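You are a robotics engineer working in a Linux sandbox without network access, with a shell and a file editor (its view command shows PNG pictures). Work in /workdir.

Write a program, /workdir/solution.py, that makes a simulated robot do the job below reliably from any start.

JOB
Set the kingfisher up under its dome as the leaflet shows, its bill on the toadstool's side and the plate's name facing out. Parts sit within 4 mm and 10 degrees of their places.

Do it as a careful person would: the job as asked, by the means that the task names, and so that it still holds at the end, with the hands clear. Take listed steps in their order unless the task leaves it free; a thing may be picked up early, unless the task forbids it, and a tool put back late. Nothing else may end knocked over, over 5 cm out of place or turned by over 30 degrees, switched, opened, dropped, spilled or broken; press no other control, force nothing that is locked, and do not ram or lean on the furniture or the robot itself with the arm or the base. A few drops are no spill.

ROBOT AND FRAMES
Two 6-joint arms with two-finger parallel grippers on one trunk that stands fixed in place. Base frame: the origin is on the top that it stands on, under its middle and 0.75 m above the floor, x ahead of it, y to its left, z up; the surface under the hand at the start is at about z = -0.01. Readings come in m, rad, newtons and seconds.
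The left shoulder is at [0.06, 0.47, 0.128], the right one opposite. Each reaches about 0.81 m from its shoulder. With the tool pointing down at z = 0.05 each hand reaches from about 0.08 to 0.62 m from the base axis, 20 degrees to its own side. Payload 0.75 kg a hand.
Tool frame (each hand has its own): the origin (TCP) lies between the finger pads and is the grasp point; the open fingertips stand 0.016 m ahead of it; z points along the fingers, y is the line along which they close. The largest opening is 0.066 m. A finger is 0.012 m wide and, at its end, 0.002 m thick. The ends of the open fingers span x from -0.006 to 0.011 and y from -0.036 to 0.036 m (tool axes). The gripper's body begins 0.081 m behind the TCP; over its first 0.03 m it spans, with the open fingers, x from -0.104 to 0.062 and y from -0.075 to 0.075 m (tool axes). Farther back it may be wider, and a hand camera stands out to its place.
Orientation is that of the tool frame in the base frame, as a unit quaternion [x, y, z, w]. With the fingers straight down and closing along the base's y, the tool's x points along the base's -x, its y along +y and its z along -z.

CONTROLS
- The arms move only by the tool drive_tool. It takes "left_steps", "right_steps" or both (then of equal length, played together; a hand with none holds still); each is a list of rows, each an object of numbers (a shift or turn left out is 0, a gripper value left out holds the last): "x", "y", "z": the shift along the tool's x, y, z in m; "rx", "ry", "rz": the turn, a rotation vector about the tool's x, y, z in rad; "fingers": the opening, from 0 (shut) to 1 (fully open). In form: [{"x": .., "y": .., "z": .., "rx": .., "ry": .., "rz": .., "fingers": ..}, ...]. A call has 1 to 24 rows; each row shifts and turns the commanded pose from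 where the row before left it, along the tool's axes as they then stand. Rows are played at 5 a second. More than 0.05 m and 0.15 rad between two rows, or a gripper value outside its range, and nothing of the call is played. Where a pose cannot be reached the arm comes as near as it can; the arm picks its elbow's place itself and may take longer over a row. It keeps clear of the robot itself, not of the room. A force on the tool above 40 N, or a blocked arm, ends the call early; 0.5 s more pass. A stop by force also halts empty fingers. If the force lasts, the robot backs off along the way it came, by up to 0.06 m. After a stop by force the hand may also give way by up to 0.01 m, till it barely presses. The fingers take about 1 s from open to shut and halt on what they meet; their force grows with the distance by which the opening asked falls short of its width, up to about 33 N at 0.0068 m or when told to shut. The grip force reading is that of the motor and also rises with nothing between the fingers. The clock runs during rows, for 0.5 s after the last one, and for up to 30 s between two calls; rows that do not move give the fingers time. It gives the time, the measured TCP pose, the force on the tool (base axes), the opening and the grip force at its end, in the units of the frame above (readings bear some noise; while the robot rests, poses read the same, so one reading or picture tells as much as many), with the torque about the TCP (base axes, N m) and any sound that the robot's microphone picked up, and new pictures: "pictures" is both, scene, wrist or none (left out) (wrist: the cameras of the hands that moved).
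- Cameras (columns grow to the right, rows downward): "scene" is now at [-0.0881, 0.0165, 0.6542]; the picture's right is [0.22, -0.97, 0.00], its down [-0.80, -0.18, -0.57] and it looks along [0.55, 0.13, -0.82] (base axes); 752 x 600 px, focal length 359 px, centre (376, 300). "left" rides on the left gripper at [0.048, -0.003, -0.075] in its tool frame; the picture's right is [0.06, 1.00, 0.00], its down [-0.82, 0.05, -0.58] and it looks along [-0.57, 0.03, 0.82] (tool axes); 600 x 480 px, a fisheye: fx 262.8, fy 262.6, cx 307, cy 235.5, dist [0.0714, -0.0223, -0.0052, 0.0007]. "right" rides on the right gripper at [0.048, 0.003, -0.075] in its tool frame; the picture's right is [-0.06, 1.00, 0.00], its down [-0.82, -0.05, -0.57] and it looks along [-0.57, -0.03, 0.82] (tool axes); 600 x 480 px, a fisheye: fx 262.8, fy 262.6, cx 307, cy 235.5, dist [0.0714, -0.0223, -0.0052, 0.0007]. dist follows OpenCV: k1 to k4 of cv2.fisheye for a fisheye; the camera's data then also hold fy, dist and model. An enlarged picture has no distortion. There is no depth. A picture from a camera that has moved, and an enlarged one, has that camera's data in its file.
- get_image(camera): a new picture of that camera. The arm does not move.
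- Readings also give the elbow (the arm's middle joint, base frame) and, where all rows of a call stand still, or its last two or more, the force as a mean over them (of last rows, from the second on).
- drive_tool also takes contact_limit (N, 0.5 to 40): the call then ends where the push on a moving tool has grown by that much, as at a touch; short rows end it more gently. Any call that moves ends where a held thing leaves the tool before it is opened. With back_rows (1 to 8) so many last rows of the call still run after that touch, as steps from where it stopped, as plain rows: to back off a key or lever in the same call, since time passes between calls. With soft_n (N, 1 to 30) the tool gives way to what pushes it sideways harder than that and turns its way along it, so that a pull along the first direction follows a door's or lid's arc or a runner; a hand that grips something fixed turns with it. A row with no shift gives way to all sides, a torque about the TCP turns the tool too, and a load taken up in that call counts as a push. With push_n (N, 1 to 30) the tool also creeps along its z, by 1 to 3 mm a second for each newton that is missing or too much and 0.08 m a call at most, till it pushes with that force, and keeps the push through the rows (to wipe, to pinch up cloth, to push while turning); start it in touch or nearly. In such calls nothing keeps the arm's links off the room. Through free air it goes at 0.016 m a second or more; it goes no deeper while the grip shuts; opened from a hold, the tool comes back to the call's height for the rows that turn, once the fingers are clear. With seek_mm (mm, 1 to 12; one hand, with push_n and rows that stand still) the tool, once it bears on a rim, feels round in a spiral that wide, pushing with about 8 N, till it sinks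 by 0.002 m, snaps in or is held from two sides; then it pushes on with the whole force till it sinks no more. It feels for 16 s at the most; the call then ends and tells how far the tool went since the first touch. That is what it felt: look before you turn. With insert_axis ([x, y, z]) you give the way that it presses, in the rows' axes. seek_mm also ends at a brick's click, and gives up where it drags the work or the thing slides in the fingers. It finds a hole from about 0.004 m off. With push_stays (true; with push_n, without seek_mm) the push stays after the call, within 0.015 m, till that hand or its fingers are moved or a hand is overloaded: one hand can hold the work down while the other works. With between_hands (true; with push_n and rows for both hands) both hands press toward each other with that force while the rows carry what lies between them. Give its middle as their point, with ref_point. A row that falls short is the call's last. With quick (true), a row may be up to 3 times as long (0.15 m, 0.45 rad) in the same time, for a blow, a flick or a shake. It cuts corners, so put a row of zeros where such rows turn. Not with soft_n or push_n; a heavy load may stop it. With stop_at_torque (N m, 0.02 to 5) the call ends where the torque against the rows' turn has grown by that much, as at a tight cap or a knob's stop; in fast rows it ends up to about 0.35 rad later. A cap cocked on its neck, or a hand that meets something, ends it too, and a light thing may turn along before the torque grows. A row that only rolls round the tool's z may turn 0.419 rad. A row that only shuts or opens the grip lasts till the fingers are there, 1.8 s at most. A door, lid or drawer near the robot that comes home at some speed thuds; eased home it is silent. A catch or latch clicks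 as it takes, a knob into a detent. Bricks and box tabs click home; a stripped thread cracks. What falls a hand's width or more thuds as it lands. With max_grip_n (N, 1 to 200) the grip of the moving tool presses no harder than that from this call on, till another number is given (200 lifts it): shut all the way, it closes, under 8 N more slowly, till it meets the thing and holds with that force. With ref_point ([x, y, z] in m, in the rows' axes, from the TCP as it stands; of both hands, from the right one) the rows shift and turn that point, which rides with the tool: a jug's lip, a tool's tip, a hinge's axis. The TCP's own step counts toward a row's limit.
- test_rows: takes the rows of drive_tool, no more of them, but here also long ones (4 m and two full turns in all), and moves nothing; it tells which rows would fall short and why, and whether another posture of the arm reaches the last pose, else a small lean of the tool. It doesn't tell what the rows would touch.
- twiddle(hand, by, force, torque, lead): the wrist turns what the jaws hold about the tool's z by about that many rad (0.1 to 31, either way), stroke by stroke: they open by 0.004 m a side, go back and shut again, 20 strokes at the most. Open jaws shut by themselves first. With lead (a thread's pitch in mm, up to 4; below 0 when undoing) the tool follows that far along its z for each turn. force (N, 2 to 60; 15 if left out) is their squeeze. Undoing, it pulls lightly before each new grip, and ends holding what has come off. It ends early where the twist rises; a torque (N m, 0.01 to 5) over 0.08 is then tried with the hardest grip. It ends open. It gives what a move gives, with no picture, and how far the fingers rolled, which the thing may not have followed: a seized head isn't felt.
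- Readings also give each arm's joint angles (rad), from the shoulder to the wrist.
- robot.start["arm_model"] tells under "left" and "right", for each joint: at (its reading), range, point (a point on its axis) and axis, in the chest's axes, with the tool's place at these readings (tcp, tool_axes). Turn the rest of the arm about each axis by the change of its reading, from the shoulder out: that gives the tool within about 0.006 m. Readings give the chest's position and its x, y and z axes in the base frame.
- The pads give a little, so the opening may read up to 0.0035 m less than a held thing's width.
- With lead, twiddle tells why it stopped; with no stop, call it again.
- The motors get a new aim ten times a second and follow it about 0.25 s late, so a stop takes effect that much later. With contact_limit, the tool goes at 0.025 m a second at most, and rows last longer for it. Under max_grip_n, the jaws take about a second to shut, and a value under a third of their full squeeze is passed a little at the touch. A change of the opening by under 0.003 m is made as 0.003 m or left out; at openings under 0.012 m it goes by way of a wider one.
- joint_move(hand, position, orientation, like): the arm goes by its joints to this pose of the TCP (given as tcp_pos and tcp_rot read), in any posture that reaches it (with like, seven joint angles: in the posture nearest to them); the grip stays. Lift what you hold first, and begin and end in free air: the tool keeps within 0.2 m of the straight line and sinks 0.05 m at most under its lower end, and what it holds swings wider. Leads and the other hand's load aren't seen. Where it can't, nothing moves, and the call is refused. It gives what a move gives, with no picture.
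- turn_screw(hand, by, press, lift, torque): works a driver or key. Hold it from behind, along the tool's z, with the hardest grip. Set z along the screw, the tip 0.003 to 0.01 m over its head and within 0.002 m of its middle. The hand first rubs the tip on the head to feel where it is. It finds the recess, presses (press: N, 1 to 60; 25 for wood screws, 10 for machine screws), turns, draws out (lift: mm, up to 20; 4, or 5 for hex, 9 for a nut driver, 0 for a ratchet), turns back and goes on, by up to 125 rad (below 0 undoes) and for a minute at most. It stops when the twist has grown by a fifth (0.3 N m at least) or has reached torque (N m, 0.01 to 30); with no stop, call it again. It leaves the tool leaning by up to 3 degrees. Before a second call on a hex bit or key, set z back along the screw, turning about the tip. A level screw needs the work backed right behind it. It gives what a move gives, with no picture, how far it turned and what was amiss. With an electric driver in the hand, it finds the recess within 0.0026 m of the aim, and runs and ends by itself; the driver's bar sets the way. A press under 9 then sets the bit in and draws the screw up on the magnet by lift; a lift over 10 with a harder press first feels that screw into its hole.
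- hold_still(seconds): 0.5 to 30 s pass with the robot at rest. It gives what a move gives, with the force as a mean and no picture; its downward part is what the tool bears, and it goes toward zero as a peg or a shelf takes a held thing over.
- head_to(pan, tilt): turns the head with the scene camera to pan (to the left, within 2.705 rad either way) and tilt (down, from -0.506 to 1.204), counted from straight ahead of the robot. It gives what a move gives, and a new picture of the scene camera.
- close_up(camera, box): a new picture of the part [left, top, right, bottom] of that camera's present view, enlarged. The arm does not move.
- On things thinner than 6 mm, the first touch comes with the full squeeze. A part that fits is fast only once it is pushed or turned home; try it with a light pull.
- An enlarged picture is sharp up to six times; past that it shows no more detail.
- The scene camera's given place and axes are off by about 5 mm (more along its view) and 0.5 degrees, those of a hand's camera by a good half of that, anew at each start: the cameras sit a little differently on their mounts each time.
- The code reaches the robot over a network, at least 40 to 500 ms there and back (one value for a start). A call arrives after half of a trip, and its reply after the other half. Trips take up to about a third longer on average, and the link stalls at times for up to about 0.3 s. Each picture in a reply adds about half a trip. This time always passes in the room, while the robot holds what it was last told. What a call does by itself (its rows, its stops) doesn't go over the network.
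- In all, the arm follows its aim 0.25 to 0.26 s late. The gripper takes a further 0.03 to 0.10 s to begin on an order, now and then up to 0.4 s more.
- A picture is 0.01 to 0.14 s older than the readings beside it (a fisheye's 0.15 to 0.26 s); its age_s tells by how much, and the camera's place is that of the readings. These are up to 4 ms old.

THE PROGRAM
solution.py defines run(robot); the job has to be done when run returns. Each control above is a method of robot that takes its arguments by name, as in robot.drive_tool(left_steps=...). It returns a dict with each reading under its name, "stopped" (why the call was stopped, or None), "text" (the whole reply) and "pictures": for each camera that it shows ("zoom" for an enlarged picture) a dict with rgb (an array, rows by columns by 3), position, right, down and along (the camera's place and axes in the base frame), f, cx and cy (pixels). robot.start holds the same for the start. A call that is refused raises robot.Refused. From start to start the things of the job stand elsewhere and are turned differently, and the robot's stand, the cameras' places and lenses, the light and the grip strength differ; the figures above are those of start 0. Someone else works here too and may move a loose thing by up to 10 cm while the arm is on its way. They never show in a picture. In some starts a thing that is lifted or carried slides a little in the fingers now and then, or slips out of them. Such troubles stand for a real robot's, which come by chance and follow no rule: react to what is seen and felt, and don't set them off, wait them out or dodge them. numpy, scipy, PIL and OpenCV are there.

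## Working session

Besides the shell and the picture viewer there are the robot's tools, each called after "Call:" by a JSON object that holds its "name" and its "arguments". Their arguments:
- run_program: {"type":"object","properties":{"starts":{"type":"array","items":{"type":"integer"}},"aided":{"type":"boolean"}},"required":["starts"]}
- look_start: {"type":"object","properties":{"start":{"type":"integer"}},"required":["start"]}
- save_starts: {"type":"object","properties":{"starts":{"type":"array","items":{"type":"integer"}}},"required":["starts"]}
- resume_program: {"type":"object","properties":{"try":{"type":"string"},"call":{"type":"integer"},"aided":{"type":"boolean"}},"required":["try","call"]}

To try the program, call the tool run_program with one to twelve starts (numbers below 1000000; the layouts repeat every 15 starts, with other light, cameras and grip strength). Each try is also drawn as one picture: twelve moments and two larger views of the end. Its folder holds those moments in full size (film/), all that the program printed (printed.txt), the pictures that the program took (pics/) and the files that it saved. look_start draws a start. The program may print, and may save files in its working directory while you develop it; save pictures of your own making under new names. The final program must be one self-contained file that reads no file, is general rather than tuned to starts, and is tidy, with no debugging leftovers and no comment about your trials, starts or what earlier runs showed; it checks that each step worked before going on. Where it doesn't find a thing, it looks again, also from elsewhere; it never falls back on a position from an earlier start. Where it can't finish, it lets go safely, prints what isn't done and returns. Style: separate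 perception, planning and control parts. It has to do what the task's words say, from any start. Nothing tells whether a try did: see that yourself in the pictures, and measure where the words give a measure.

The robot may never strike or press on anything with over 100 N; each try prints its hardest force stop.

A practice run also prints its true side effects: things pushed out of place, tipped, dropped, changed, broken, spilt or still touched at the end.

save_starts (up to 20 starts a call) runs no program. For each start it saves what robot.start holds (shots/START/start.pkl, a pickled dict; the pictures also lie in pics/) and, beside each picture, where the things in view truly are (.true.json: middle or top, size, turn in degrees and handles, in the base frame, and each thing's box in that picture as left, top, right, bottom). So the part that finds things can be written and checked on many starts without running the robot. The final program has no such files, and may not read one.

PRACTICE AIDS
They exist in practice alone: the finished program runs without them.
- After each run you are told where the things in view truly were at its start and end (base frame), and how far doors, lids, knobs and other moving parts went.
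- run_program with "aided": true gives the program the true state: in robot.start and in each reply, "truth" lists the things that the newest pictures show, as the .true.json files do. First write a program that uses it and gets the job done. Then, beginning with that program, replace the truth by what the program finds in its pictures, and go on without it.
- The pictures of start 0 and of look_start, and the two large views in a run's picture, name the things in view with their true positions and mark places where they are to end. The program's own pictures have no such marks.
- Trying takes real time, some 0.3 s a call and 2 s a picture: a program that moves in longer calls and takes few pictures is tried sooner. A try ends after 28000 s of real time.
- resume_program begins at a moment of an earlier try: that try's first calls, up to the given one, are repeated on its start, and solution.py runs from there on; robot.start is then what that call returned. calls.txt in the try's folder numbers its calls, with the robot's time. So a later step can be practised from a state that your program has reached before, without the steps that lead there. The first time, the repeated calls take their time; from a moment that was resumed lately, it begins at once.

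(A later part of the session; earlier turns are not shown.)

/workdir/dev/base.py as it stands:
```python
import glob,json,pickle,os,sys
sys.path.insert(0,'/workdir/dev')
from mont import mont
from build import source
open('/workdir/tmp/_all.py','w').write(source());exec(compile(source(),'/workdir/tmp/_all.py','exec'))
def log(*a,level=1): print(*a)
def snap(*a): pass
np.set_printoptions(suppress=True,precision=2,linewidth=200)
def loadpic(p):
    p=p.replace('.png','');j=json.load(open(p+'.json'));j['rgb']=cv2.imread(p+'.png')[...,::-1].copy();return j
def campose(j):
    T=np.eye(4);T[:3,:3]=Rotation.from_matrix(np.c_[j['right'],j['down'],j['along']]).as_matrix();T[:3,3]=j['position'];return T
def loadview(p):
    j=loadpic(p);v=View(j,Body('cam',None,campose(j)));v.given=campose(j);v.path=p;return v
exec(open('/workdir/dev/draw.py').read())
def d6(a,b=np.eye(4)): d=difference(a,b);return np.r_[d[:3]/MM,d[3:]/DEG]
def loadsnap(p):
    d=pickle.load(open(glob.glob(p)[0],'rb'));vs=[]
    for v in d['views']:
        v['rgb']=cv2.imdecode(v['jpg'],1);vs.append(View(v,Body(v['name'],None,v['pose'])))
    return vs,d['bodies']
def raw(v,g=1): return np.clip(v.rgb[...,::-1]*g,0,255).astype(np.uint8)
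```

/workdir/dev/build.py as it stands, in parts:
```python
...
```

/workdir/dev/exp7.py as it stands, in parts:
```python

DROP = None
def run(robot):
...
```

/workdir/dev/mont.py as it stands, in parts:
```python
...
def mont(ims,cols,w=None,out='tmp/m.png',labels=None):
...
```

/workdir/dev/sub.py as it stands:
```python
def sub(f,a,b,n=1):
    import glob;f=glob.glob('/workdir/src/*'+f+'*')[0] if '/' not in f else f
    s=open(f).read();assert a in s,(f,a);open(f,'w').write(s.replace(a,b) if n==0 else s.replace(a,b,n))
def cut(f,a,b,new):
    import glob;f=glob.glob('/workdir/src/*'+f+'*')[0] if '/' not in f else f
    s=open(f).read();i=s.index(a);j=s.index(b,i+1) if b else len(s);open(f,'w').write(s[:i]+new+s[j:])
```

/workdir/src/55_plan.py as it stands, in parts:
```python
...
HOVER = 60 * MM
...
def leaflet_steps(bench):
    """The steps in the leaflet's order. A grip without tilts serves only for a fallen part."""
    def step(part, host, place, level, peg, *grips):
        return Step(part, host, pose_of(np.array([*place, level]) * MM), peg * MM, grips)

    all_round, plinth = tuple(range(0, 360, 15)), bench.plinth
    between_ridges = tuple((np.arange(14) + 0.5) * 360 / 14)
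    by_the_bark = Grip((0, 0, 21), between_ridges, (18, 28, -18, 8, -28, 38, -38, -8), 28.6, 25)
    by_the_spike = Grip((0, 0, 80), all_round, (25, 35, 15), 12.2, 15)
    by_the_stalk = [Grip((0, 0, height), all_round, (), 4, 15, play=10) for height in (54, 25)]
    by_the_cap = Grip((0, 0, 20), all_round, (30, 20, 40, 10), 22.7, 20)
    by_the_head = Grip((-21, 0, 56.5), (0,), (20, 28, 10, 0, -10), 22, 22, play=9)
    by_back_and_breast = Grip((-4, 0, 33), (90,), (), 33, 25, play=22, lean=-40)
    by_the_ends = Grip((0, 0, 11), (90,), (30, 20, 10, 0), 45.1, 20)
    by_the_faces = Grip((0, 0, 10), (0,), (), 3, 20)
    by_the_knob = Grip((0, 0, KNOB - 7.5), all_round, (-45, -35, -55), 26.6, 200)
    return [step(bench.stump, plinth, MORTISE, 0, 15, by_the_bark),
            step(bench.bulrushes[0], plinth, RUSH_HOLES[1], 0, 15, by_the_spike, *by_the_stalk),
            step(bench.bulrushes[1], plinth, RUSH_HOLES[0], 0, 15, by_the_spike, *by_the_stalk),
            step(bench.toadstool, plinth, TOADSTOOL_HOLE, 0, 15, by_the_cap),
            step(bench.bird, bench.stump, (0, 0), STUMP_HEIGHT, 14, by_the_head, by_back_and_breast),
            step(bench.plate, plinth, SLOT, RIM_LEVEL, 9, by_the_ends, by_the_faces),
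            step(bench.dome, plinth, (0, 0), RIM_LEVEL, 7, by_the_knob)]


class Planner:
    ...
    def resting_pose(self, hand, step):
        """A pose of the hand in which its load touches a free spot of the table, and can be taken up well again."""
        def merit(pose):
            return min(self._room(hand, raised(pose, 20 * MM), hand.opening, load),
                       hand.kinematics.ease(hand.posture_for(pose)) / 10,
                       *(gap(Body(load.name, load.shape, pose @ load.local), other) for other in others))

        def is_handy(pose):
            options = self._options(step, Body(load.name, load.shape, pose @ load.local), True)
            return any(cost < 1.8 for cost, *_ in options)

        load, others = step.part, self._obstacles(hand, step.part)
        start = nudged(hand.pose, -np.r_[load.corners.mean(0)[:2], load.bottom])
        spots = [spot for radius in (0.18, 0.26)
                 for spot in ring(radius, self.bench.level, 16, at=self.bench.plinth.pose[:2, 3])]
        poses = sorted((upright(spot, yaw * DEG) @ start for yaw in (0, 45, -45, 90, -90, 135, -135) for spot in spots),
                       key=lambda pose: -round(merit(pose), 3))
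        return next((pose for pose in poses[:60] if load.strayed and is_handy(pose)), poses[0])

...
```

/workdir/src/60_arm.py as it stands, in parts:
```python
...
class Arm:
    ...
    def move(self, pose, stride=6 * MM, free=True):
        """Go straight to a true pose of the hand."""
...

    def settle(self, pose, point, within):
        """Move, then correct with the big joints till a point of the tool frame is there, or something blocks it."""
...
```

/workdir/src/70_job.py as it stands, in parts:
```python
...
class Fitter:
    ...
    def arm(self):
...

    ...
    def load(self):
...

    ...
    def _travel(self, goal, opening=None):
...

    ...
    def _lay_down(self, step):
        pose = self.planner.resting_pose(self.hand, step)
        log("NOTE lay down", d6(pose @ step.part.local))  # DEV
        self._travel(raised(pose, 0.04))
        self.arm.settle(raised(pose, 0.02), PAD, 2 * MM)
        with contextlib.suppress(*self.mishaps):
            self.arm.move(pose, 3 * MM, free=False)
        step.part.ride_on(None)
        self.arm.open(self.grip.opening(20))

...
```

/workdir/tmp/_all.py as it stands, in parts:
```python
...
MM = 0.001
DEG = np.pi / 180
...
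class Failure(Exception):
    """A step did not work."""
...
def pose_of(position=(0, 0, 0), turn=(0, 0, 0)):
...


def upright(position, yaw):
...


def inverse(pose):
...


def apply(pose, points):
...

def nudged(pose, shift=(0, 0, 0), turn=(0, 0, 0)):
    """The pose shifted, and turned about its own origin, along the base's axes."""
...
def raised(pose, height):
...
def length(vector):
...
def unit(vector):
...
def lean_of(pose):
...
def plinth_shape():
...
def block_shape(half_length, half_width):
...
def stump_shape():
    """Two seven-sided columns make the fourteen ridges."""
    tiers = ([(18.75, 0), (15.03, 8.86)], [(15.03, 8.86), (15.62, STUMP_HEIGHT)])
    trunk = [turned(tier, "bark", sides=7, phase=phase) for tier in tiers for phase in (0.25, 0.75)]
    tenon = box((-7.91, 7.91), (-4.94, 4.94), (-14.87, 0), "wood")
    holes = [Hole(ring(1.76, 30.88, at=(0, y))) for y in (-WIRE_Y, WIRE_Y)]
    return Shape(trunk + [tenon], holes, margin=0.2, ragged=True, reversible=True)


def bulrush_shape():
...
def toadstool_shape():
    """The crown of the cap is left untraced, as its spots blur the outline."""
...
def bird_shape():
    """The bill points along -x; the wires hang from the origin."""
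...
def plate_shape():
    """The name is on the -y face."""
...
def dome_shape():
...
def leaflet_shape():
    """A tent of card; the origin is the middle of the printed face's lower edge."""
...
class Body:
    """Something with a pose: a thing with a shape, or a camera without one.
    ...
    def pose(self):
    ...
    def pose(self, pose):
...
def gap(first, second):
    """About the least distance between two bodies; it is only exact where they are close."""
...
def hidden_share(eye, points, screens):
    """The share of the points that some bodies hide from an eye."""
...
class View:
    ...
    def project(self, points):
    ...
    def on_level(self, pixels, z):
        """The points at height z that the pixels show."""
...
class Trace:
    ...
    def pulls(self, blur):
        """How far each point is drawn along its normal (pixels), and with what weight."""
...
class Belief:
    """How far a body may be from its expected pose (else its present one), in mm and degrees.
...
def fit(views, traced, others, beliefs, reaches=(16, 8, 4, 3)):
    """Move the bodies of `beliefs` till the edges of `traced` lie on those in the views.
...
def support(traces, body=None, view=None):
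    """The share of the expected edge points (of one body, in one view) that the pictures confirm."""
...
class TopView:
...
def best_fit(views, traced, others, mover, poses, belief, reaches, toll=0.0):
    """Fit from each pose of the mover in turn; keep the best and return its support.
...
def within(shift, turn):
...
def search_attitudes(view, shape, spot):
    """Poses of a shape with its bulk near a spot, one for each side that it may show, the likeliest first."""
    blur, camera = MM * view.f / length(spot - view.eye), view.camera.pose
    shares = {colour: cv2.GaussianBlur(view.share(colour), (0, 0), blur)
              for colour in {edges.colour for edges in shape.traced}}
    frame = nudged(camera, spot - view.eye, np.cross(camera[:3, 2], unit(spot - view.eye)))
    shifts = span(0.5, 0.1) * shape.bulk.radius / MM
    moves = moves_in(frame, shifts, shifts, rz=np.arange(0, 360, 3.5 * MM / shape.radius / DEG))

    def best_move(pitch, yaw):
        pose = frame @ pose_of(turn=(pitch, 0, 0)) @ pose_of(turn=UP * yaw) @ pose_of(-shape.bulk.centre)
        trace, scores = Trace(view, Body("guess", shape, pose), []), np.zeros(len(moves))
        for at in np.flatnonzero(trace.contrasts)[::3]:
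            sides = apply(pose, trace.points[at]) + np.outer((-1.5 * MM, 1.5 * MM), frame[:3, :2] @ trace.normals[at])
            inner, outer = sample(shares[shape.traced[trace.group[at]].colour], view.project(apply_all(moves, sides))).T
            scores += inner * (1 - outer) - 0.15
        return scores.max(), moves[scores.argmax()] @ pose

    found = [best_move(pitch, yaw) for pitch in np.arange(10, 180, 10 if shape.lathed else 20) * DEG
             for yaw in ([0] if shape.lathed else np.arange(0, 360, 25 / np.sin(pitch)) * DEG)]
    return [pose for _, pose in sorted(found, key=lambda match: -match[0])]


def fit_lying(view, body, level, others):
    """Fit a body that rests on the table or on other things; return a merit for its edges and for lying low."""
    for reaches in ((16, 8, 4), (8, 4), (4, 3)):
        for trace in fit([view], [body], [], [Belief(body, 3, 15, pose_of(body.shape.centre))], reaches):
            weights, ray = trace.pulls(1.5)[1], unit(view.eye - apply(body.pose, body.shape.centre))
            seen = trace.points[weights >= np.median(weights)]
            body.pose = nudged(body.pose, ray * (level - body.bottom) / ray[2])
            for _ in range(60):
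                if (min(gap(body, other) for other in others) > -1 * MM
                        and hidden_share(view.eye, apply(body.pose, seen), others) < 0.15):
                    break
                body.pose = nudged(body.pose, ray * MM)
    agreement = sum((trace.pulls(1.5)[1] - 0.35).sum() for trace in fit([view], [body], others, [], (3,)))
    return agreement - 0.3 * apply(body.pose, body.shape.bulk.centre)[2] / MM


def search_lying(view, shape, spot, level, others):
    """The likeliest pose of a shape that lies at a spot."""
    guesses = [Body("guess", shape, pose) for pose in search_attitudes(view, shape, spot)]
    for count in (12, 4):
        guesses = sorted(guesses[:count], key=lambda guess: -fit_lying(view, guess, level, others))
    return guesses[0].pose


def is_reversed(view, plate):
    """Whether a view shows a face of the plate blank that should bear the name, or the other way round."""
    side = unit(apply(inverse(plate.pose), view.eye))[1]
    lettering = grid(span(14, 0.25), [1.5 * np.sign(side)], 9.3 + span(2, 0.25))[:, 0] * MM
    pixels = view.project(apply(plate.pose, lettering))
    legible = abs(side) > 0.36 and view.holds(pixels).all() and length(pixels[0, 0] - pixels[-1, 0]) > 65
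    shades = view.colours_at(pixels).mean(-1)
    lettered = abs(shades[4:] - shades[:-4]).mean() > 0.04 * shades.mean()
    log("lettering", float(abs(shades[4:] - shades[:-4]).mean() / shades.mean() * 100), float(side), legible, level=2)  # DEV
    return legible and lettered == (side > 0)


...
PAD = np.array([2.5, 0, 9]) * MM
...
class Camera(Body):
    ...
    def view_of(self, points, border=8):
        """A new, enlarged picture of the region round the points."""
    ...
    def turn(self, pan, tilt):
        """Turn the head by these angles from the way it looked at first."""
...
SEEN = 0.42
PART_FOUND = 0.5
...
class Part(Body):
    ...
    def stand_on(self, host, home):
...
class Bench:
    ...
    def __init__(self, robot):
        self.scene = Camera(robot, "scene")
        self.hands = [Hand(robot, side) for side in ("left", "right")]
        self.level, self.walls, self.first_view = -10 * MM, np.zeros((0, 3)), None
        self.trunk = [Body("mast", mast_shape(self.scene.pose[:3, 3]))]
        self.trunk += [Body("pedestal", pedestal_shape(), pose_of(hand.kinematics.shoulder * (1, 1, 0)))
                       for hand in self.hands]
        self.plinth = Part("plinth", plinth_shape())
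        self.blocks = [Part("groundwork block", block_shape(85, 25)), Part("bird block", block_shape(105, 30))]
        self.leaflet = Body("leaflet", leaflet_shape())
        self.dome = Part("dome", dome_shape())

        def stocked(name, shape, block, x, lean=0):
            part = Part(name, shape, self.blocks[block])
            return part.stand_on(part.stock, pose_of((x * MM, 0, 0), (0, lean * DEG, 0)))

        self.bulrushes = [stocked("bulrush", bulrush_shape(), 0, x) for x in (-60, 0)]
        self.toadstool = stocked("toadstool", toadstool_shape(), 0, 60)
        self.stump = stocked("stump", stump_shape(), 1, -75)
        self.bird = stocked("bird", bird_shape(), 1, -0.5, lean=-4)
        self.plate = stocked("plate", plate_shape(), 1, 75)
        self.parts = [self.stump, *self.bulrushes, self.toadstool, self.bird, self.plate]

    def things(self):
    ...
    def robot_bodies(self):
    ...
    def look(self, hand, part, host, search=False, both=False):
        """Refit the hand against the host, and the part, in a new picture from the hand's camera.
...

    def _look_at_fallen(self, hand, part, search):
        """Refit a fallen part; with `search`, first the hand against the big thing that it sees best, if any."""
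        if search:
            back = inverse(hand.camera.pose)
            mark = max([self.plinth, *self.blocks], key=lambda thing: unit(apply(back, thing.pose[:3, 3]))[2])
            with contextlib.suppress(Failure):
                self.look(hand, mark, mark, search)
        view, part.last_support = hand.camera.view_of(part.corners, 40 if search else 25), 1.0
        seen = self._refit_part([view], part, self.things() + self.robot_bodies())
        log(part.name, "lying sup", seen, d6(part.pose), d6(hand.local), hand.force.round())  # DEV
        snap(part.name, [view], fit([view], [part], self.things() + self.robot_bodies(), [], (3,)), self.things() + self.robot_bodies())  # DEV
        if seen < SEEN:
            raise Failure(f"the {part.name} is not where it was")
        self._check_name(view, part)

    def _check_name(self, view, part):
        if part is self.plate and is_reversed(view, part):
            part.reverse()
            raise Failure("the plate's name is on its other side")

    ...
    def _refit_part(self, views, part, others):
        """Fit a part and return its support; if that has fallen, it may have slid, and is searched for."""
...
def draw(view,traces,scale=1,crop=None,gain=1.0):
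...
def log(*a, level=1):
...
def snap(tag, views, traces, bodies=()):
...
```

View /workdir/tmp/m.png

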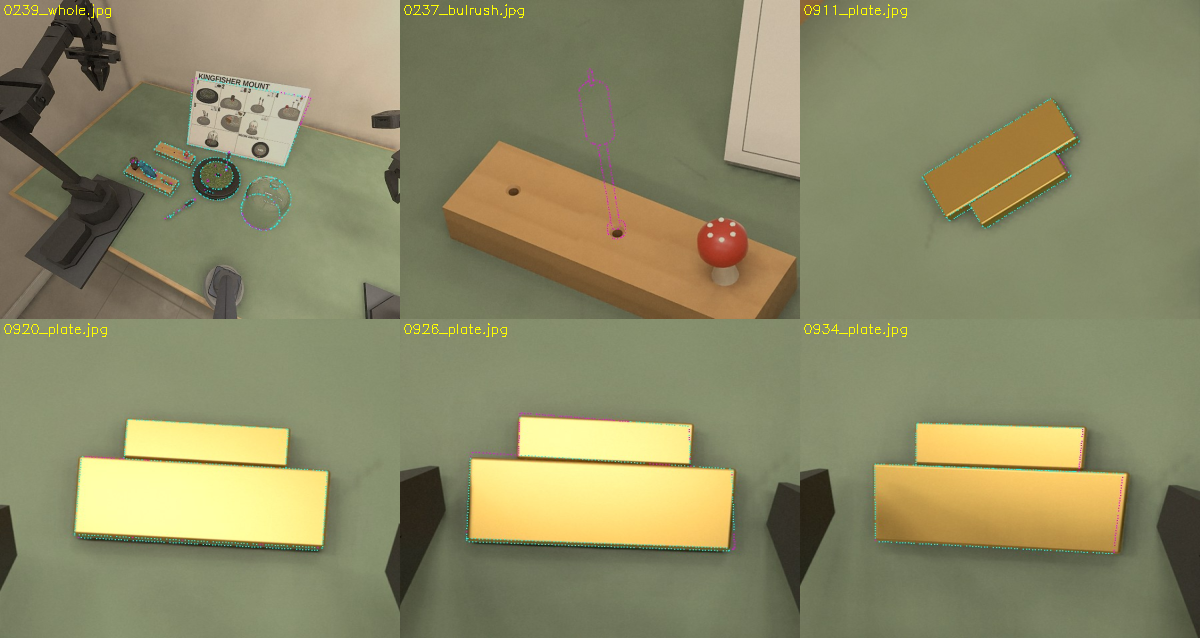

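```bash
cd /workdir && grep -n "class Shape" -A48 src/20_shapes.py; grep -n "def best_fit" -B8 -A22 src/35_search.py; grep -H "shows [a-z]* None" runs/03*/log.txt | grep -v dome | sed 's/runs.//; s/.log.txt:\[/ /; s/  */ /g' | awk '{k=$1" "$5; if (c[k]++<2) print $1,$2,$5,$7}' | grep -E "stump|bird" | tr '\n' ';'; ls tmp/*.py | tr '\n' ' '
```

```text
95:class Shape:
96-    """Solids and holes. Edges of other things within `margin` of its outline are not trusted.
97-
98-    A clear shape hides nothing; a ragged one has no true edges within its own colour;
99-    a lathed one is the same whichever way it is turned about its z, a reversible one after half a turn.
100-    """
101-
102-    def __init__(self, solids, holes=(), margin=0.0, clear=False, ragged=False, lathed=False, reversible=False):
103-        self.solids, self.holes, self.margin = solids, list(holes), margin * MM
104-        self.clear, self.ragged, self.lathed, self.reversible = clear, ragged, lathed, reversible
105-        self.traced = [solid.edges for solid in solids if solid.colour] + self.holes
106-        self.bulk = max(solids, key=lambda solid: solid.volume)
107-        self.corners = np.vstack([solid.corners for solid in solids])
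108-        self.centre = (self.corners.min(0) + self.corners.max(0)) / 2
109-        self.radius = length(self.corners - self.centre).max()
110-        points = np.vstack([self.corners] + [solid.edges.points for solid in solids])
111-        cells = np.round(points * 10 / self.radius)
112-        self.skin = points[np.unique(cells, axis=0, return_index=True)[1]]
113-
114-
115-def ring(radius, z, sides=20, at=(0, 0), phase=0.0):
116-    angles = (np.arange(sides) + phase) * 2 * np.pi / sides
117-    return np.c_[at[0] + radius * np.cos(angles), at[1] + radius * np.sin(angles), np.full(sides, z)]
118-
119-
120-def turned(profile, colour=None, creases=False, **ring_options):
121-    """A solid of revolution from (radius, height) pairs."""
122-    return Solid(np.vstack([ring(r, z, **ring_options) for r, z in profile]), colour, creases)
123-
124-
125-def limb(start, end, sections, colour, sides=16):
126-    """Oval sections, each (share of the way, offset, half depth, half width), along a line."""
127-    way = np.subtract(end, start)
128-    deep = unit(np.cross((0, 1, 0), way))
129-    wide = unit(np.cross(way, deep))
130-    return Solid([start + share * way + (offset + depth * c) * deep + width * s * wide
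131-                  for share, offset, depth, width in sections
132-                  for c, s, _ in ring(1, 0, sides, phase=0.5)], colour)
133-
134-
135-def rod(start, end, radius, colour):
136-    return limb(start, end, [(0, 0, radius, radius), (1, 0, radius, radius)], colour, sides=8)
137-
138-
139-def egg(centre, radii, colour):
140-    ball = np.vstack([ring(np.sin(angle), np.cos(angle), 16) for angle in np.linspace(0.2, np.pi - 0.2, 9)])
141-    return Solid(centre + ball * radii, colour)
142-
143-
133-        trace = Trace(view, Body(dome.name, dome.shape, pose_of(centre)), others)
134-        for move, score in edges.best(trace, moves):
135-            pose = move @ pose_of(centre)
136-            on_table = sample(table, view.project(apply(pose, ring(55, 0)[None] * MM))).mean()
137-            found.append((pose, score * min(2 * on_table, len(trace.points) / 60, 1)))
138-    return [pose for pose, _ in sorted(found, key=lambda match: -match[1])[:5]]
139-
140-
141:def best_fit(views, traced, others, mover, poses, belief, reaches, toll=0.0):
142-    """Fit from each pose of the mover in turn; keep the best and return its support.
143-
144-    `belief` makes the mover's Belief. The first pose is only given up for a clearly better one,
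145-    and each millimetre away from it costs a `toll` of support.
146-    """
147-    results = []
148-    for rank, pose in enumerate(poses):
149-        mover.pose = pose
150-        found = support(fit(views, traced, others, [belief(mover)], reaches))
151-        away = length(apply(mover.pose - poses[0], mover.shape.centre)) / MM
152-        results.append((found - 0.03 * (rank > 0) - toll * away, found, mover.pose))
153-    log("    best_fit", traced[0].name, [round(float(r[0]), 2) for r in results], level=2)  # DEV
154-    _, found, mover.pose = max(results, key=lambda result: result[0])
155-    return found
156-
157-
158-def within(shift, turn):
159-    return lambda body: Belief(body, shift, turn)
160-
161-
162-def search_near(view, body, others, mover, frame, stages):
163-    """Poses of the mover that lay the body on edges. Each stage is an edge group and moves in a frame."""
031_start1 48 stump 0.83;031_start1 428 bird 0.59;031_start1 437 bird 0.58;031_start3 51 stump 0.83;031_start3 79 stump 0.81;031_start5 48 stump 0.73;031_start5 434 bird 0.35;031_start5 436 bird 0.55;031_start9 52 stump 0.77;031_start9 377 bird 0.31;031_start9 379 bird 0.66;032_start1 54 stump 0.87;032_start1 85 stump 0.00;032_start13 48 stump 0.66;032_start3 48 stump 0.51;032_start3 66 stump 0.52;032_start5 55 stump 0.59;032_start5 70 stump 0.56;032_start9 51 stump 0.65;tmp/25_new.py tmp/25_old.py tmp/_all.py tmp/a.py tmp/att.py tmp/carry.py tmp/carry2.py tmp/crop.py tmp/det.py tmp/fb.py tmp/fb2.py tmp/fb3.py tmp/fd.py tmp/fp.py tmp/g39.py tmp/g39b.py tmp/good_021.py tmp/k.py tmp/lay.py tmp/lie.py tmp/mc.py tmp/name.py tmp/plan.py tmp/plan2.py tmp/planb.py tmp/plantest.py tmp/probe.py tmp/refit.py tmp/replay.py tmp/rh.py tmp/s2.py tmp/sc.py tmp/sc2.py tmp/sc3.py tmp/sc4.py tmp/sm.py tmp/sm2.py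 tmp/sol_024.py tmp/sol_025.py tmp/sol_026.py tmp/sol_029.py tmp/spots.py tmp/srch.py tmp/top.py tmp/v.py tmp/var.py 
```

```bash
cd /workdir && cat tmp/lie.py; cat dev/devlog.py | head -60; cat dev/draw.py; grep -n "def bird_shape" -A26 src/25_models.py
```

```text
import sys;sys.path.insert(0,'dev')
from base import *
ims=[]
for d in sorted(glob.glob('runs/030*')):
    T=pickle.load(open(d+'/truth.pkl','rb'))
    T=[t for t in T if any(k in t['name'] for k in ('stump','rush','toad','wired','plate'))]
    fs=sorted(glob.glob(d+'/snap/*lie*.pkl'))
    for t,f in zip(T,fs):
        if abs(t.get('tilt',0))>8:
            v=loadsnap(f)[0][0];im=cv2.resize(raw(v,1.2),(250,220),interpolation=cv2.INTER_AREA);cv2.putText(im,f"{d[-1]} {f.split('/')[-1][:4]} {t['tilt']:.0f}",(3,14),0,.45,(0,255,255),1);ims.append(im)
print(len(ims));mont(ims,6)
import pickle as _pk, os as _os, time as _time
np.set_printoptions(suppress=True, precision=1, linewidth=220)
_LOG = None
def log(*a, level=1):
    global _LOG
    if _LOG is None: _LOG = open('log.txt', 'w')
    print(('' if level == 1 else '~') + f'[{_ST["n"]} {_ST["t"]:.0f}s]', *[f'{x:.2f}' if isinstance(x, float) else x for x in a], file=_LOG, flush=True)
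_ST = dict(n=0, t=0.0, snap=0, truth=None)
class Spy:
    def __init__(s, robot): s._r = robot; s.start = robot.start; s.Refused = robot.Refused
    def __getattr__(s, name):
        def f(**k):
            _ST['n'] += 1
            r = getattr(s._r, name)(**k)
            _ST['t'] = r.get('t', _ST['t'])
            if r.get('truth'): _ST['truth'] = r['truth']
            extra = {a: b for a, b in r.items() if not a.startswith(('left_', 'right_', 'chest', 'head', 'left joints', 'right joints')) and a not in ('text', 't', 'pictures', 'truth', 'taken') and 'times;' not in a and b is not None}
            if extra: log('REPLY', name, extra)
            return r
        return f
def snap(tag, views, traces, bodies=()):
    _os.makedirs('snap', exist_ok=True)
    n = f'snap/{_ST["n"]:04d}_{tag.replace(" ", "_")}'
    ims = [draw(v, traces) for v in views]
    cv2.imwrite(n + '.jpg', np.hstack([cv2.resize(i, (int(i.shape[1] * 600 / i.shape[0]), 600)) for i in ims]), [1, 88])
    _pk.dump(dict(views=[dict(jpg=cv2.imencode('.jpg', np.clip(v.rgb, 0, 255).astype(np.uint8), [1, 97, cv2.IMWRITE_JPEG_SAMPLING_FACTOR, cv2.IMWRITE_JPEG_SAMPLING_FACTOR_444])[1], f=v.f, cx=v.centre[0] + .5, cy=v.centre[1] + .5, pose=v.camera.pose, name=v.camera.name) for v in views],
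                  bodies=[(b.name, b.pose) for b in bodies]), open(n + '.pkl', 'wb'))
def d6(a, b=np.eye(4)): d = difference(a, b); return np.r_[d[:3] / MM, d[3:] / DEG]
def draw(view,traces,scale=1,crop=None,gain=1.0):
    im=np.clip(255*(view.rgb[...,::-1]*gain/255)**0.8,0,255).astype(np.uint8)
    im=cv2.resize(im,None,fx=scale,fy=scale,interpolation=cv2.INTER_CUBIC)
    for t in traces:
        if t.view is not view: continue
        px=view.project(apply(t.body.pose,t.points));w=t.pulls(1.5)[1] if hasattr(t,'scores') else np.ones(len(px))
        for p,k in zip(px,w):
            x,y=((p+0.5)*scale-0.5).astype(int)
            if 0<=x<im.shape[1]-1 and 0<=y<im.shape[0]-1: im[y:y+2,x:x+2]=(255,255,0) if k>0.4 else (255,0,255)
    if crop is not None: im=im[int(crop[1]*scale):int(crop[3]*scale),int(crop[0]*scale):int(crop[2]*scale)]
    return im
79:def bird_shape():
80-    """The bill points along -x; the wires hang from the origin."""
81-    tail, nape = (28.3, 0, 5.2), (-18.2, 0, 56.7)
82-    back = [(0.02, -1, 3.2, 7), (0.2, -0.7, 10.4, 11.2), (0.42, -1.3, 14.3, 14.8), (0.68, -2, 15.4, 17.3)]
83-    neck = [(0.6, -2.9, 15.6, 13.3), (0.8, -2.4, 9.4, 13.4), (1, -0.8, 9.3, 10.5)]
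84-    breast = [(0.12, -8.3, 2, 3), (0.36, -9.8, 8.6, 10.9), (0.56, -8.1, 10.3, 12.6), (0.95, -10.2, 4, 5)]
85-    head = egg((-19.2, 0, 60.3), (12.5, 11.5, 11.6), "blue")
86-    bill = limb((-31, 0, 59.8), (-51.2, 0, 57.2), [(0, 0, 3.4, 3.5), (1, 0, 0.6, 0.6)], "horn", 6)
87-    solids = [limb(tail, nape, back, "blue"), limb(tail, nape, neck, "blue"), limb(tail, nape, breast, "rust"),
88-              head, bill]
89-    for side in (-1, 1):
90-        ankle = np.array([0.1, side * 5.4, 2])
91-        wire = turned([(1.1, -14), (1.5, -13), (1.5, 0)], "wire", sides=12, at=(0, side * WIRE_Y))
92-        leg = rod(ankle, (5.6, side * 5.5, 12), 0.8, "horn")
93-        toes = [rod(ankle, ankle + (x, y, 0.1), 0.5, "horn")
94-                for x, y in ((-5.4, -2.5), (-6.6, 0), (-5.4, 2.5), (3.8, 0))]
95-        solids += [wire, leg, *toes]
96-    return Shape(solids, margin=0.5, ragged=True)
97-
98-
99-def plate_shape():
100-    """The name is on the -y face."""
101-    face = box((-22.76, 22.76), (-1.49, 1.49), (0.25, 18.43), "brass", creases=True)
102-    tab = box((-14.95, 14.95), (-1.5, 1.5), (-9.14, 0.25), "brass")
103-    return Shape([face, tab], margin=0.5)
104-
105-
```

```bash
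cd /workdir && python3 - <<'E'
import sys; sys.path.insert(0,'dev')
from sub import *
sub('20_shapes','''    a lathed one is the same whichever way it is turned about its z, a reversible one after half a turn.
    """

    def __init__(self, solids, holes=(), margin=0.0, clear=False, ragged=False, lathed=False, reversible=False):
        self.solids, self.holes, self.margin = solids, list(holes), margin * MM
''','''    a lathed one is the same whichever way it is turned about its z, a reversible one after half a turn,
    and one with `ridges` round its z looks much alike when turned from one to the next.
    """

    def __init__(self, solids, holes=(), margin=0.0, clear=False, ragged=False, lathed=False, reversible=False,
                 ridges=1):
        self.solids, self.holes, self.margin, self.ridges = solids, list(holes), margin * MM, ridges
''')
sub('25_models','ragged=True, reversible=True)','ragged=True, reversible=True, ridges=14)')
sub('37_fallen','''    found = [best_move(pitch, yaw) for pitch in np.arange(10, 180, 10 if shape.lathed else 20) * DEG
             for yaw in ([0] if shape.lathed else np.arange(0, 360, 25 / np.sin(pitch)) * DEG)]
''','''    is_round = shape.lathed or shape.ridges > 1
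    found = [best_move(pitch, yaw) for pitch in np.arange(10, 180, 10 if is_round else 20) * DEG
             for yaw in ([0] if is_round else np.arange(0, 360, 25 / np.sin(pitch)) * DEG)]
''')
cut('37_fallen','def fit_lying','def is_reversed','''def fit_lying(view, body, level, others):
    """Fit a body that rests on the table or on other things; return a merit for its edges and for lying low."""
    for reaches, screens in (((16, 8, 4), []), ((8, 4), []), ((8, 4, 3), others)):
        for trace in fit([view], [body], screens, [Belief(body, 3, 15, pose_of(body.shape.centre))], reaches):
            weights, ray = trace.pulls(1.5)[1], unit(view.eye - apply(body.pose, body.shape.centre))
            seen = trace.points[weights >= np.median(weights)]
            body.pose = nudged(body.pose, ray * (level - body.bottom) / ray[2])
            for _ in range(60):
                if (min(gap(body, other) for other in others) > -1 * MM
                        and hidden_share(view.eye, apply(body.pose, seen), others) < 0.15):
                    break
                body.pose = nudged(body.pose, ray * MM)
    agreement = sum((trace.pulls(1.5)[1] - 0.35).sum() for trace in fit([view], [body], others, [], (3,)))
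    return agreement - 0.3 * apply(body.pose, body.shape.bulk.centre)[2] / MM


def search_lying(view, shape, spot, level, others):
    """The likeliest pose of a shape that lies at a spot."""
    def fitted(poses):
        guesses = [Body("guess", shape, pose) for pose in poses]
        return [guess.pose for guess in sorted(guesses, key=lambda guess: -fit_lying(view, guess, level, others))]

    best = fitted(fitted(search_attitudes(view, shape, spot)[:12])[:4])[0]
    return fitted([best @ upright((0, 0, 0), 2 * np.pi * ridge / shape.ridges) for ridge in range(shape.ridges)])[0]


''')
E
cat > tmp/lt.py <<'E'
import sys,time,re;sys.path.insert(0,'dev')
from base import *
import base
base.log=lambda *a,**k:None
SH={'plinth':plinth_shape(),'groundwork block':block_shape(85,25),'bird block':block_shape(105,30),'leaflet':leaflet_shape(),'dome':dome_shape(),'stump':stump_shape(),'bulrush':bulrush_shape(),'toadstool':toadstool_shape(),'bird':bird_shape(),'plate':plate_shape()}
ims=[]
for a in sys.argv[2:]:
    r,s,n=a.split(':');name=sys.argv[1]
    vs,bs=loadsnap(f'runs/{r}_start{s}/snap/{int(n):04d}_{name}.pkl');v=vs[0]
    B=[Body(k,SH[k],p) for k,p in bs if k in SH]
    me=min([b for b in B if b.name==name],key=lambda b:length(v.project(b.pose[:3,3])-v.size/2));others=[b for b in B if b is not me]
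    level=B[0].bottom
    c=apply(me.pose,me.shape.bulk.centre)
    spot=v.on_level(v.project(c),level+15*MM) if v.camera.name=='scene' else c
    t=time.time();old=me.pose;me.pose=search_lying(v,me.shape,spot,level,others);t=time.time()-t
    tr=fit([v],[me],others,[Belief(me,2,10,pose_of(me.shape.centre))],(6,4,3))
    print(a,'%.2f %.1fs'%(support(tr),t),'lean %.0f'%(lean_of(me.pose)/DEG),'h %.1f'%((me.bottom-level)/MM),d6(inverse(old)@me.pose).round())
    im=draw(v,tr);im=cv2.resize(im,(int(im.shape[1]*300/im.shape[0]),300),interpolation=cv2.INTER_AREA);cv2.putText(im,a,(3,14),0,.45,(0,255,255),1);ims.append(im)
mont(ims,4)
E
python3 tmp/lt.py stump 031:1:48 031:3:51 031:5:48 031:9:52 032:1:54 032:13:48 032:3:48 032:5:55 032:9:51 032:3:54 032:5:61 032:9:58
```

```text
031:1:48 0.83 4.4s lean 90 h -2.3 [   0.   -0.    1.    0.   -0. -180.]
031:3:51 0.83 5.4s lean 180 h -2.4 [ 0. -0.  0. -0. -0.  0.]
031:5:48 0.72 5.0s lean 90 h -2.1 [   0.    0.   -0.   -0.    0. -180.]
031:9:52 0.77 7.2s lean 90 h 27.4 [   0.    0.    0.    0.    0. -180.]
032:1:54 0.86 4.4s lean 180 h -0.9 [ 0.  0.  0.  0. -0. -0.]
032:13:48 0.78 7.1s lean 0 h 23.3 [  -0.   -0.    0.    0.   -0. -154.]
032:3:48 0.74 6.9s lean 0 h 23.4 [  0.  -7.   7. -86. -42. -34.]
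032:5:55 0.44 7.4s lean 117 h 15.4 [ 13.  10.  -5.  -3.  -0. -56.]
032:9:51 0.75 7.2s lean 0 h 23.3 [ -0.  -0.   0.   0.   0. -26.]
032:3:54 0.74 6.8s lean 1 h 23.2 [  1. -13.  13. -37.  93. 114.]
032:5:61 0.39 6.5s lean 53 h 19.7 [ -9.  -7.   8. -68.  39. -82.]
032:9:58 0.84 6.9s lean 1 h 23.7 [  0.   0.   0.  -0.   0. 154.]
```

View /workdir/tmp/m.png

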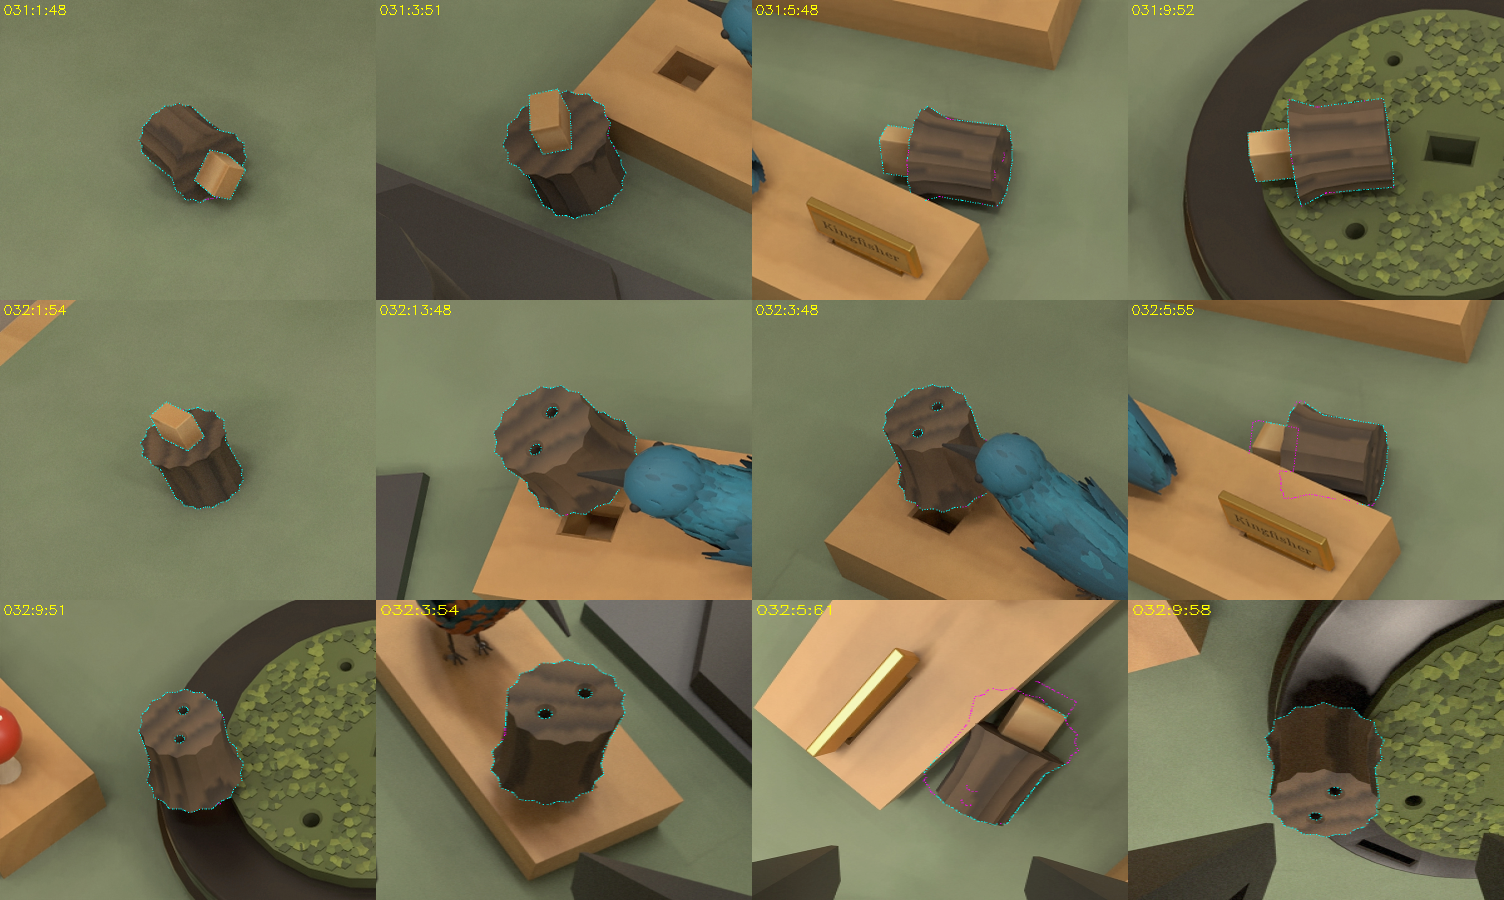

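```bash
cd /workdir && python3 - <<'E'
import sys; sys.path.insert(0,'dev')
from sub import *
sub('37_fallen','''    for reaches, screens in (((16, 8, 4), []), ((8, 4), []), ((8, 4, 3), others)):''','''    for reaches, screens, overlap in (((16, 8, 4), [], 6 * MM), ((8, 4), [], 4 * MM), ((8, 4, 3), others, 2 * MM)):''')
sub('37_fallen','weights >= np.median(weights)','weights >= 0.7 * weights.max()')
sub('37_fallen','for other in others) > -1 * MM','for other in others) > -overlap')
cut('45_bench','    def _look_at_fallen','    def _check_name','''    def take_bearings(self, hand):
        """Refit the hand against the big thing that its camera sees best, if it sees any."""
        back = inverse(hand.camera.pose)
        mark = max([self.plinth, *self.blocks], key=lambda thing: unit(apply(back, thing.pose[:3, 3]))[2])
        with contextlib.suppress(Failure):
            self.look(hand, mark, mark, search=True)

    def _look_at_fallen(self, hand, part, search):
        """Refit a fallen part's place; with `search`, also how it lies."""
        others = [thing for thing in self.things() if thing is not part]
        screens, part.last_support = others + self.robot_bodies(), 1.0
        if search:
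            self.take_bearings(hand)
            view = hand.camera.view_of(part.corners, 40)
            seen = self._refit_part([view], part, screens)
        else:
            view = hand.camera.view_of(part.corners, 25)
            seen = best_fit([view], [part], screens, part, [part.pose], within(2, 0.05), (30, 15, 8, 4, 3))
        log(part.name, "lying sup", seen, d6(part.pose), d6(hand.local), hand.force.round())  # DEV
        snap(part.name, [view], fit([view], [part], screens, [], (3,)), screens + [part])  # DEV
        if seen < PART_FOUND:
            spot = apply(part.pose, part.shape.bulk.centre)
            guess = Body(part.name, part.shape, search_lying(view, part.shape, spot, self.level, others))
            if support(fit([view], [guess], screens, [], (3,))) > max(seen + 0.15, SEEN):
                part.stand_on(None, guess.pose)
                raise Failure(f"the {part.name} does not lie as it seemed to")
        if seen < SEEN:
            raise Failure(f"the {part.name} is not where it was")
        self._check_name(view, part)

''')
sub('55_plan','''        """A pose of the hand in which its load touches a free spot of the table, and can be taken up well again."""
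''','''        """A pose of the hand in which its load touches a free spot of the table, and can be taken up well again.

        A load that stands on its head is tipped so far that it will roll onto its side.
        """
''')
sub('55_plan','''        start = nudged(hand.pose, -np.r_[load.corners.mean(0)[:2], load.bottom])
''','''        tipped = hand.pose @ pose_of(turn=(0, -55 * DEG * (load.pose[2, 2] < -0.9), 0))
        corners = apply(tipped @ load.local, load.shape.corners)
        start = nudged(tipped, -np.r_[corners.mean(0)[:2], corners[:, 2].min()])
''')
sub('70_job','''        self._travel(raised(pose, 0.04))
        self.arm.settle(raised(pose, 0.02), PAD, 2 * MM)
        with contextlib.suppress(*self.mishaps):
            self.arm.move(pose, 3 * MM, free=False)
''','''        self._travel(raised(pose, HOVER))
        self.bench.take_bearings(self.hand)
        self.arm.settle(raised(pose, 20 * MM), PAD, 2 * MM)
        with contextlib.suppress(*self.mishaps):
            self.arm.move(raised(pose, 2 * MM), 3 * MM, free=False)
''')
E
python3 tmp/lt.py stump 031:1:48 031:3:51 031:5:48 031:9:52 032:1:54 032:13:48 032:3:48 032:5:55 032:9:51 032:3:54 032:5:61 032:9:58; sed 's/np.float64//g; s/  */ /g' runs/031_start{1,5,9}/log.txt | grep -E "bird (lying|None)" | awk '{print $1,$3,$4,$5,$6}' | tr '\n' ';'
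```

```text
031:1:48 0.83 4.4s lean 90 h -2.3 [   0.   -0.    1.    0.   -0. -180.]
031:3:51 0.83 5.0s lean 180 h -2.4 [ 0. -0.  0. -0. -0.  0.]
031:5:48 0.72 4.7s lean 90 h -2.1 [   0.    0.   -0.   -0.    0. -180.]
031:9:52 0.78 7.1s lean 90 h 27.3 [   0.    0.    0.   -0.    0. -180.]
032:1:54 0.86 4.3s lean 180 h -0.9 [ 0.  0.  0.  0. -0. -0.]
032:13:48 0.78 6.6s lean 0 h 23.2 [   0.   -0.    0.    0.   -0. -154.]
032:3:48 0.74 6.6s lean 0 h 23.2 [  0.  -7.   7. -86. -42. -34.]
032:5:55 0.47 6.0s lean 117 h 11.5 [  9.   7.  -4.  -1.   2. 125.]
032:9:51 0.75 6.8s lean 0 h 23.3 [ -0.  -0.   0.   0.  -0. 154.]
032:3:54 0.74 6.8s lean 1 h 23.2 [  1. -13.  13. -37.  93. 114.]
032:5:61 0.48 5.2s lean 122 h -1.6 [-11.  -5.  15. -14. -16. -89.]
032:9:58 0.84 6.5s lean 1 h 23.6 [  0.  -0.   0.  -0.  -0. -26.]
[428 shows bird None 0.59;[437 shows bird None 0.58;[446 shows bird None 0.58;[455 shows bird None 0.58;[464 shows bird None 0.58;[473 shows bird None 0.58;[482 shows bird None 0.58;[491 shows bird None 0.58;[500 shows bird None 0.57;[434 shows bird None 0.35;[436 shows bird None 0.55;[459 shows bird None 0.56;[482 shows bird None 0.55;[505 shows bird None 0.55;[528 shows bird None 0.55;[550 shows bird None 0.55;[572 shows bird None 0.56;[595 shows bird None 0.55;[617 shows bird None 0.55;[377 shows bird None 0.31;[379 shows bird None 0.66;[432 shows bird None 0.09;[435 shows bird None 0.32;[437 shows bird None 0.63;[467 shows bird None 0.63;[507 shows bird None 0.63;[534 shows bird None 0.63;[568 shows bird None 0.63;[595 shows bird None 0.63;[621 shows bird None 0.63;[650 shows bird None 0.63;
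```

```bash
cd /workdir && sed 's/^    t=time.time();old=me.pose;.*$/    old=me.pose;t=0\n    for p in search_attitudes(v,me.shape,spot):\n        g=Body("g",me.shape,p);m=fit_lying(v,g,level,others);print(round(lean_of(p)\/DEG),round(lean_of(g.pose)\/DEG),round(m),round((g.bottom-level)\/MM),end="; ")\n    me.pose=search_lying(v,me.shape,spot,level,others)/' tmp/lt.py > tmp/lt2.py; python3 tmp/lt2.py stump 032:5:55 032:5:61 032:5:76
```

```text
89 93 8 24; 128 118 7 12; 121 118 8 12; 113 118 13 12; 80 93 9 24; 97 93 10 24; 135 118 2 12; 105 118 12 12; 64 92 9 23; 72 93 10 24; 140 118 16 12; 26 28 -38 15; 129 134 -21 0; 151 156 -62 24; 118 125 -43 7; 32 35 -14 0; 48 50 -45 22; 032:5:55 0.47 0.0s lean 117 h 11.5 [  9.   7.  -4.  -1.   2. 125.]
69 73 3 10; 79 90 -68 14; 49 58 -70 13; 119 90 -70 14; 59 60 -60 12; 99 90 -70 14; 109 90 -70 14; 89 90 -60 14; 31 32 -16 0; 19 63 -68 13; 39 39 -30 14; 139 137 -35 0; 129 90 -69 14; 29 57 -64 14; 20 22 -19 0; 170 171 -52 0; 160 153 -26 0; 032:5:61 0.48 0.0s lean 122 h -1.6 [-11.  -5.  15. -14. -16. -89.]
61 90 -87 18; 41 36 -59 13; 72 90 -88 18; 31 31 -8 11; 39 36 -24 0; 81 90 -87 18; 51 43 -79 13; 111 90 -84 18; 58 65 -10 1; 121 90 -87 18; 12 54 -74 13; 102 96 -79 16; 131 119 -39 10; 91 90 -87 18; 9 7 -43 10; 178 165 -37 0; 171 175 -48 0; 032:5:76 0.33 0.0s lean 31 h 9.3 [-15.  -7.  16.  47.  73.  59.]
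```

View /workdir/tmp/m.png

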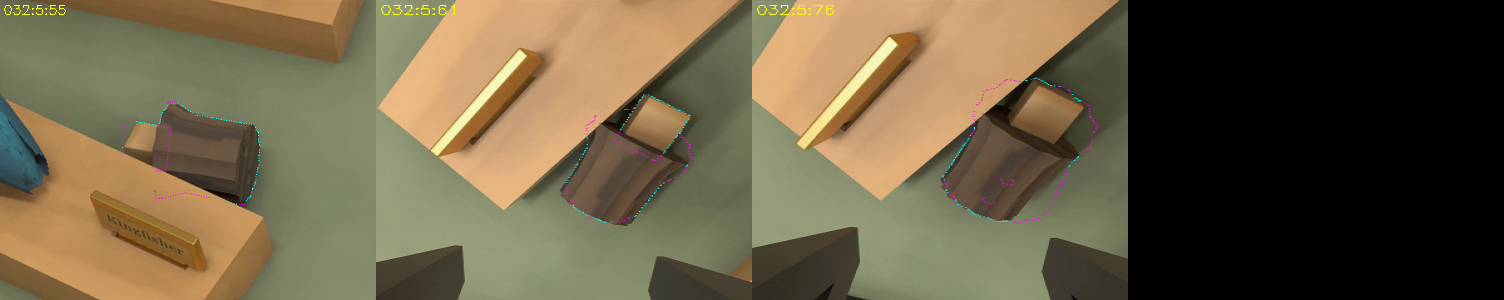

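```bash
cd /workdir && python3 - <<'E'
import sys; sys.path.insert(0,'dev')
from sub import *
sub('37_fallen','''    for reaches, screens, overlap in (((16, 8, 4), [], 6 * MM), ((8, 4), [], 4 * MM), ((8, 4, 3), others, 2 * MM)):''','''    for reaches, screens in (((16, 8, 4), []), ((8, 4), []), ((8, 4, 3), others)):''')
sub('37_fallen','for _ in range(60):','for overlap in [6 * MM] + [1 * MM] * 60:')
E
python3 tmp/lt.py stump 031:3:51 031:5:48 031:9:52 032:13:48 032:3:48 032:5:55 032:9:51 032:5:61 032:5:76;  python3 tmp/lt.py bird 031:1:428 031:5:436 031:9:379 031:9:437
```

```text
031:3:51 0.83 5.2s lean 180 h -2.4 [ 0. -0.  0. -0. -0.  0.]
031:5:48 0.72 4.8s lean 90 h -2.1 [   0.    0.   -0.   -0.    0. -180.]
031:9:52 0.77 7.2s lean 90 h 27.4 [   0.    0.    0.    0.    0. -180.]
032:13:48 0.78 7.3s lean 0 h 23.3 [  -0.   -0.    0.    0.   -0. -154.]
032:3:48 0.74 6.9s lean 0 h 23.4 [  0.  -7.   7. -86. -42. -34.]
032:5:55 0.74 5.2s lean 90 h -1.7 [-13. -10.   5. -39.   0. -98.]
032:9:51 0.75 7.5s lean 0 h 23.3 [ -0.  -0.   0.   0.   0. -26.]
032:5:61 0.82 4.9s lean 90 h -1.5 [-22.  -4.  21. -36.  13. -80.]
032:5:76 0.83 5.3s lean 90 h -1.2 [-21.  -6.  22.  -2.  33.  74.]
031:1:428 0.58 32.7s lean 110 h -0.6 [-0. -1.  1. -0. -0.  0.]
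031:5:436 0.55 30.5s lean 83 h 0.3 [ 0. -0. -0.  0. -0.  0.]
031:9:379 0.66 34.7s lean 82 h -1.9 [ 0. -0. -0. -0. -0.  0.]
031:9:437 0.63 34.6s lean 82 h -1.9 [ 0. -0. -0. -0. -0. -0.]
```

View /workdir/tmp/m.png

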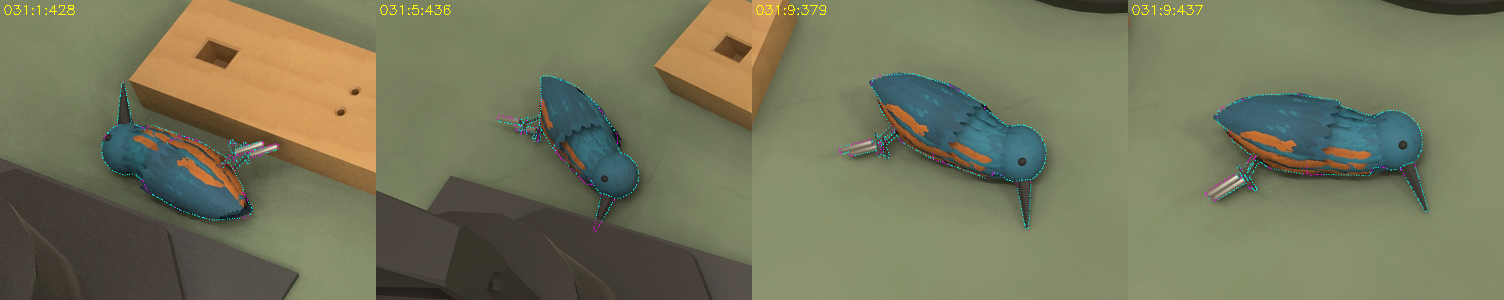

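```bash
cd /workdir && python3 dev/build.py && (OMP_NUM_THREADS=1 M=0 timeout 560 python3 dev/mock.py 1 drop:stump:1 2>&1 | tail -4 | cut -c1-200); sed 's/^DROP = None/DROP = (0, 4, 5)/' dev/exp7.py > tmp/exp7b.py; python3 dev/build.py tmp/exp7b.py; python3 -m py_compile solution.py
```

```text
Not mounted: stump, bulrush, bulrush, toadstool, bird, plate, dome
[0, 0, 0, 0, 0, 0, 0] 80 calls 46 s
== m0_mock
 | 16 stump l12 #0.09 t18  <28:the held thing left the tool> <42:there is no way to take the stump> <51:there is no way to take the stump> <60:there is no way to take the stump> <69:there is no way to
```

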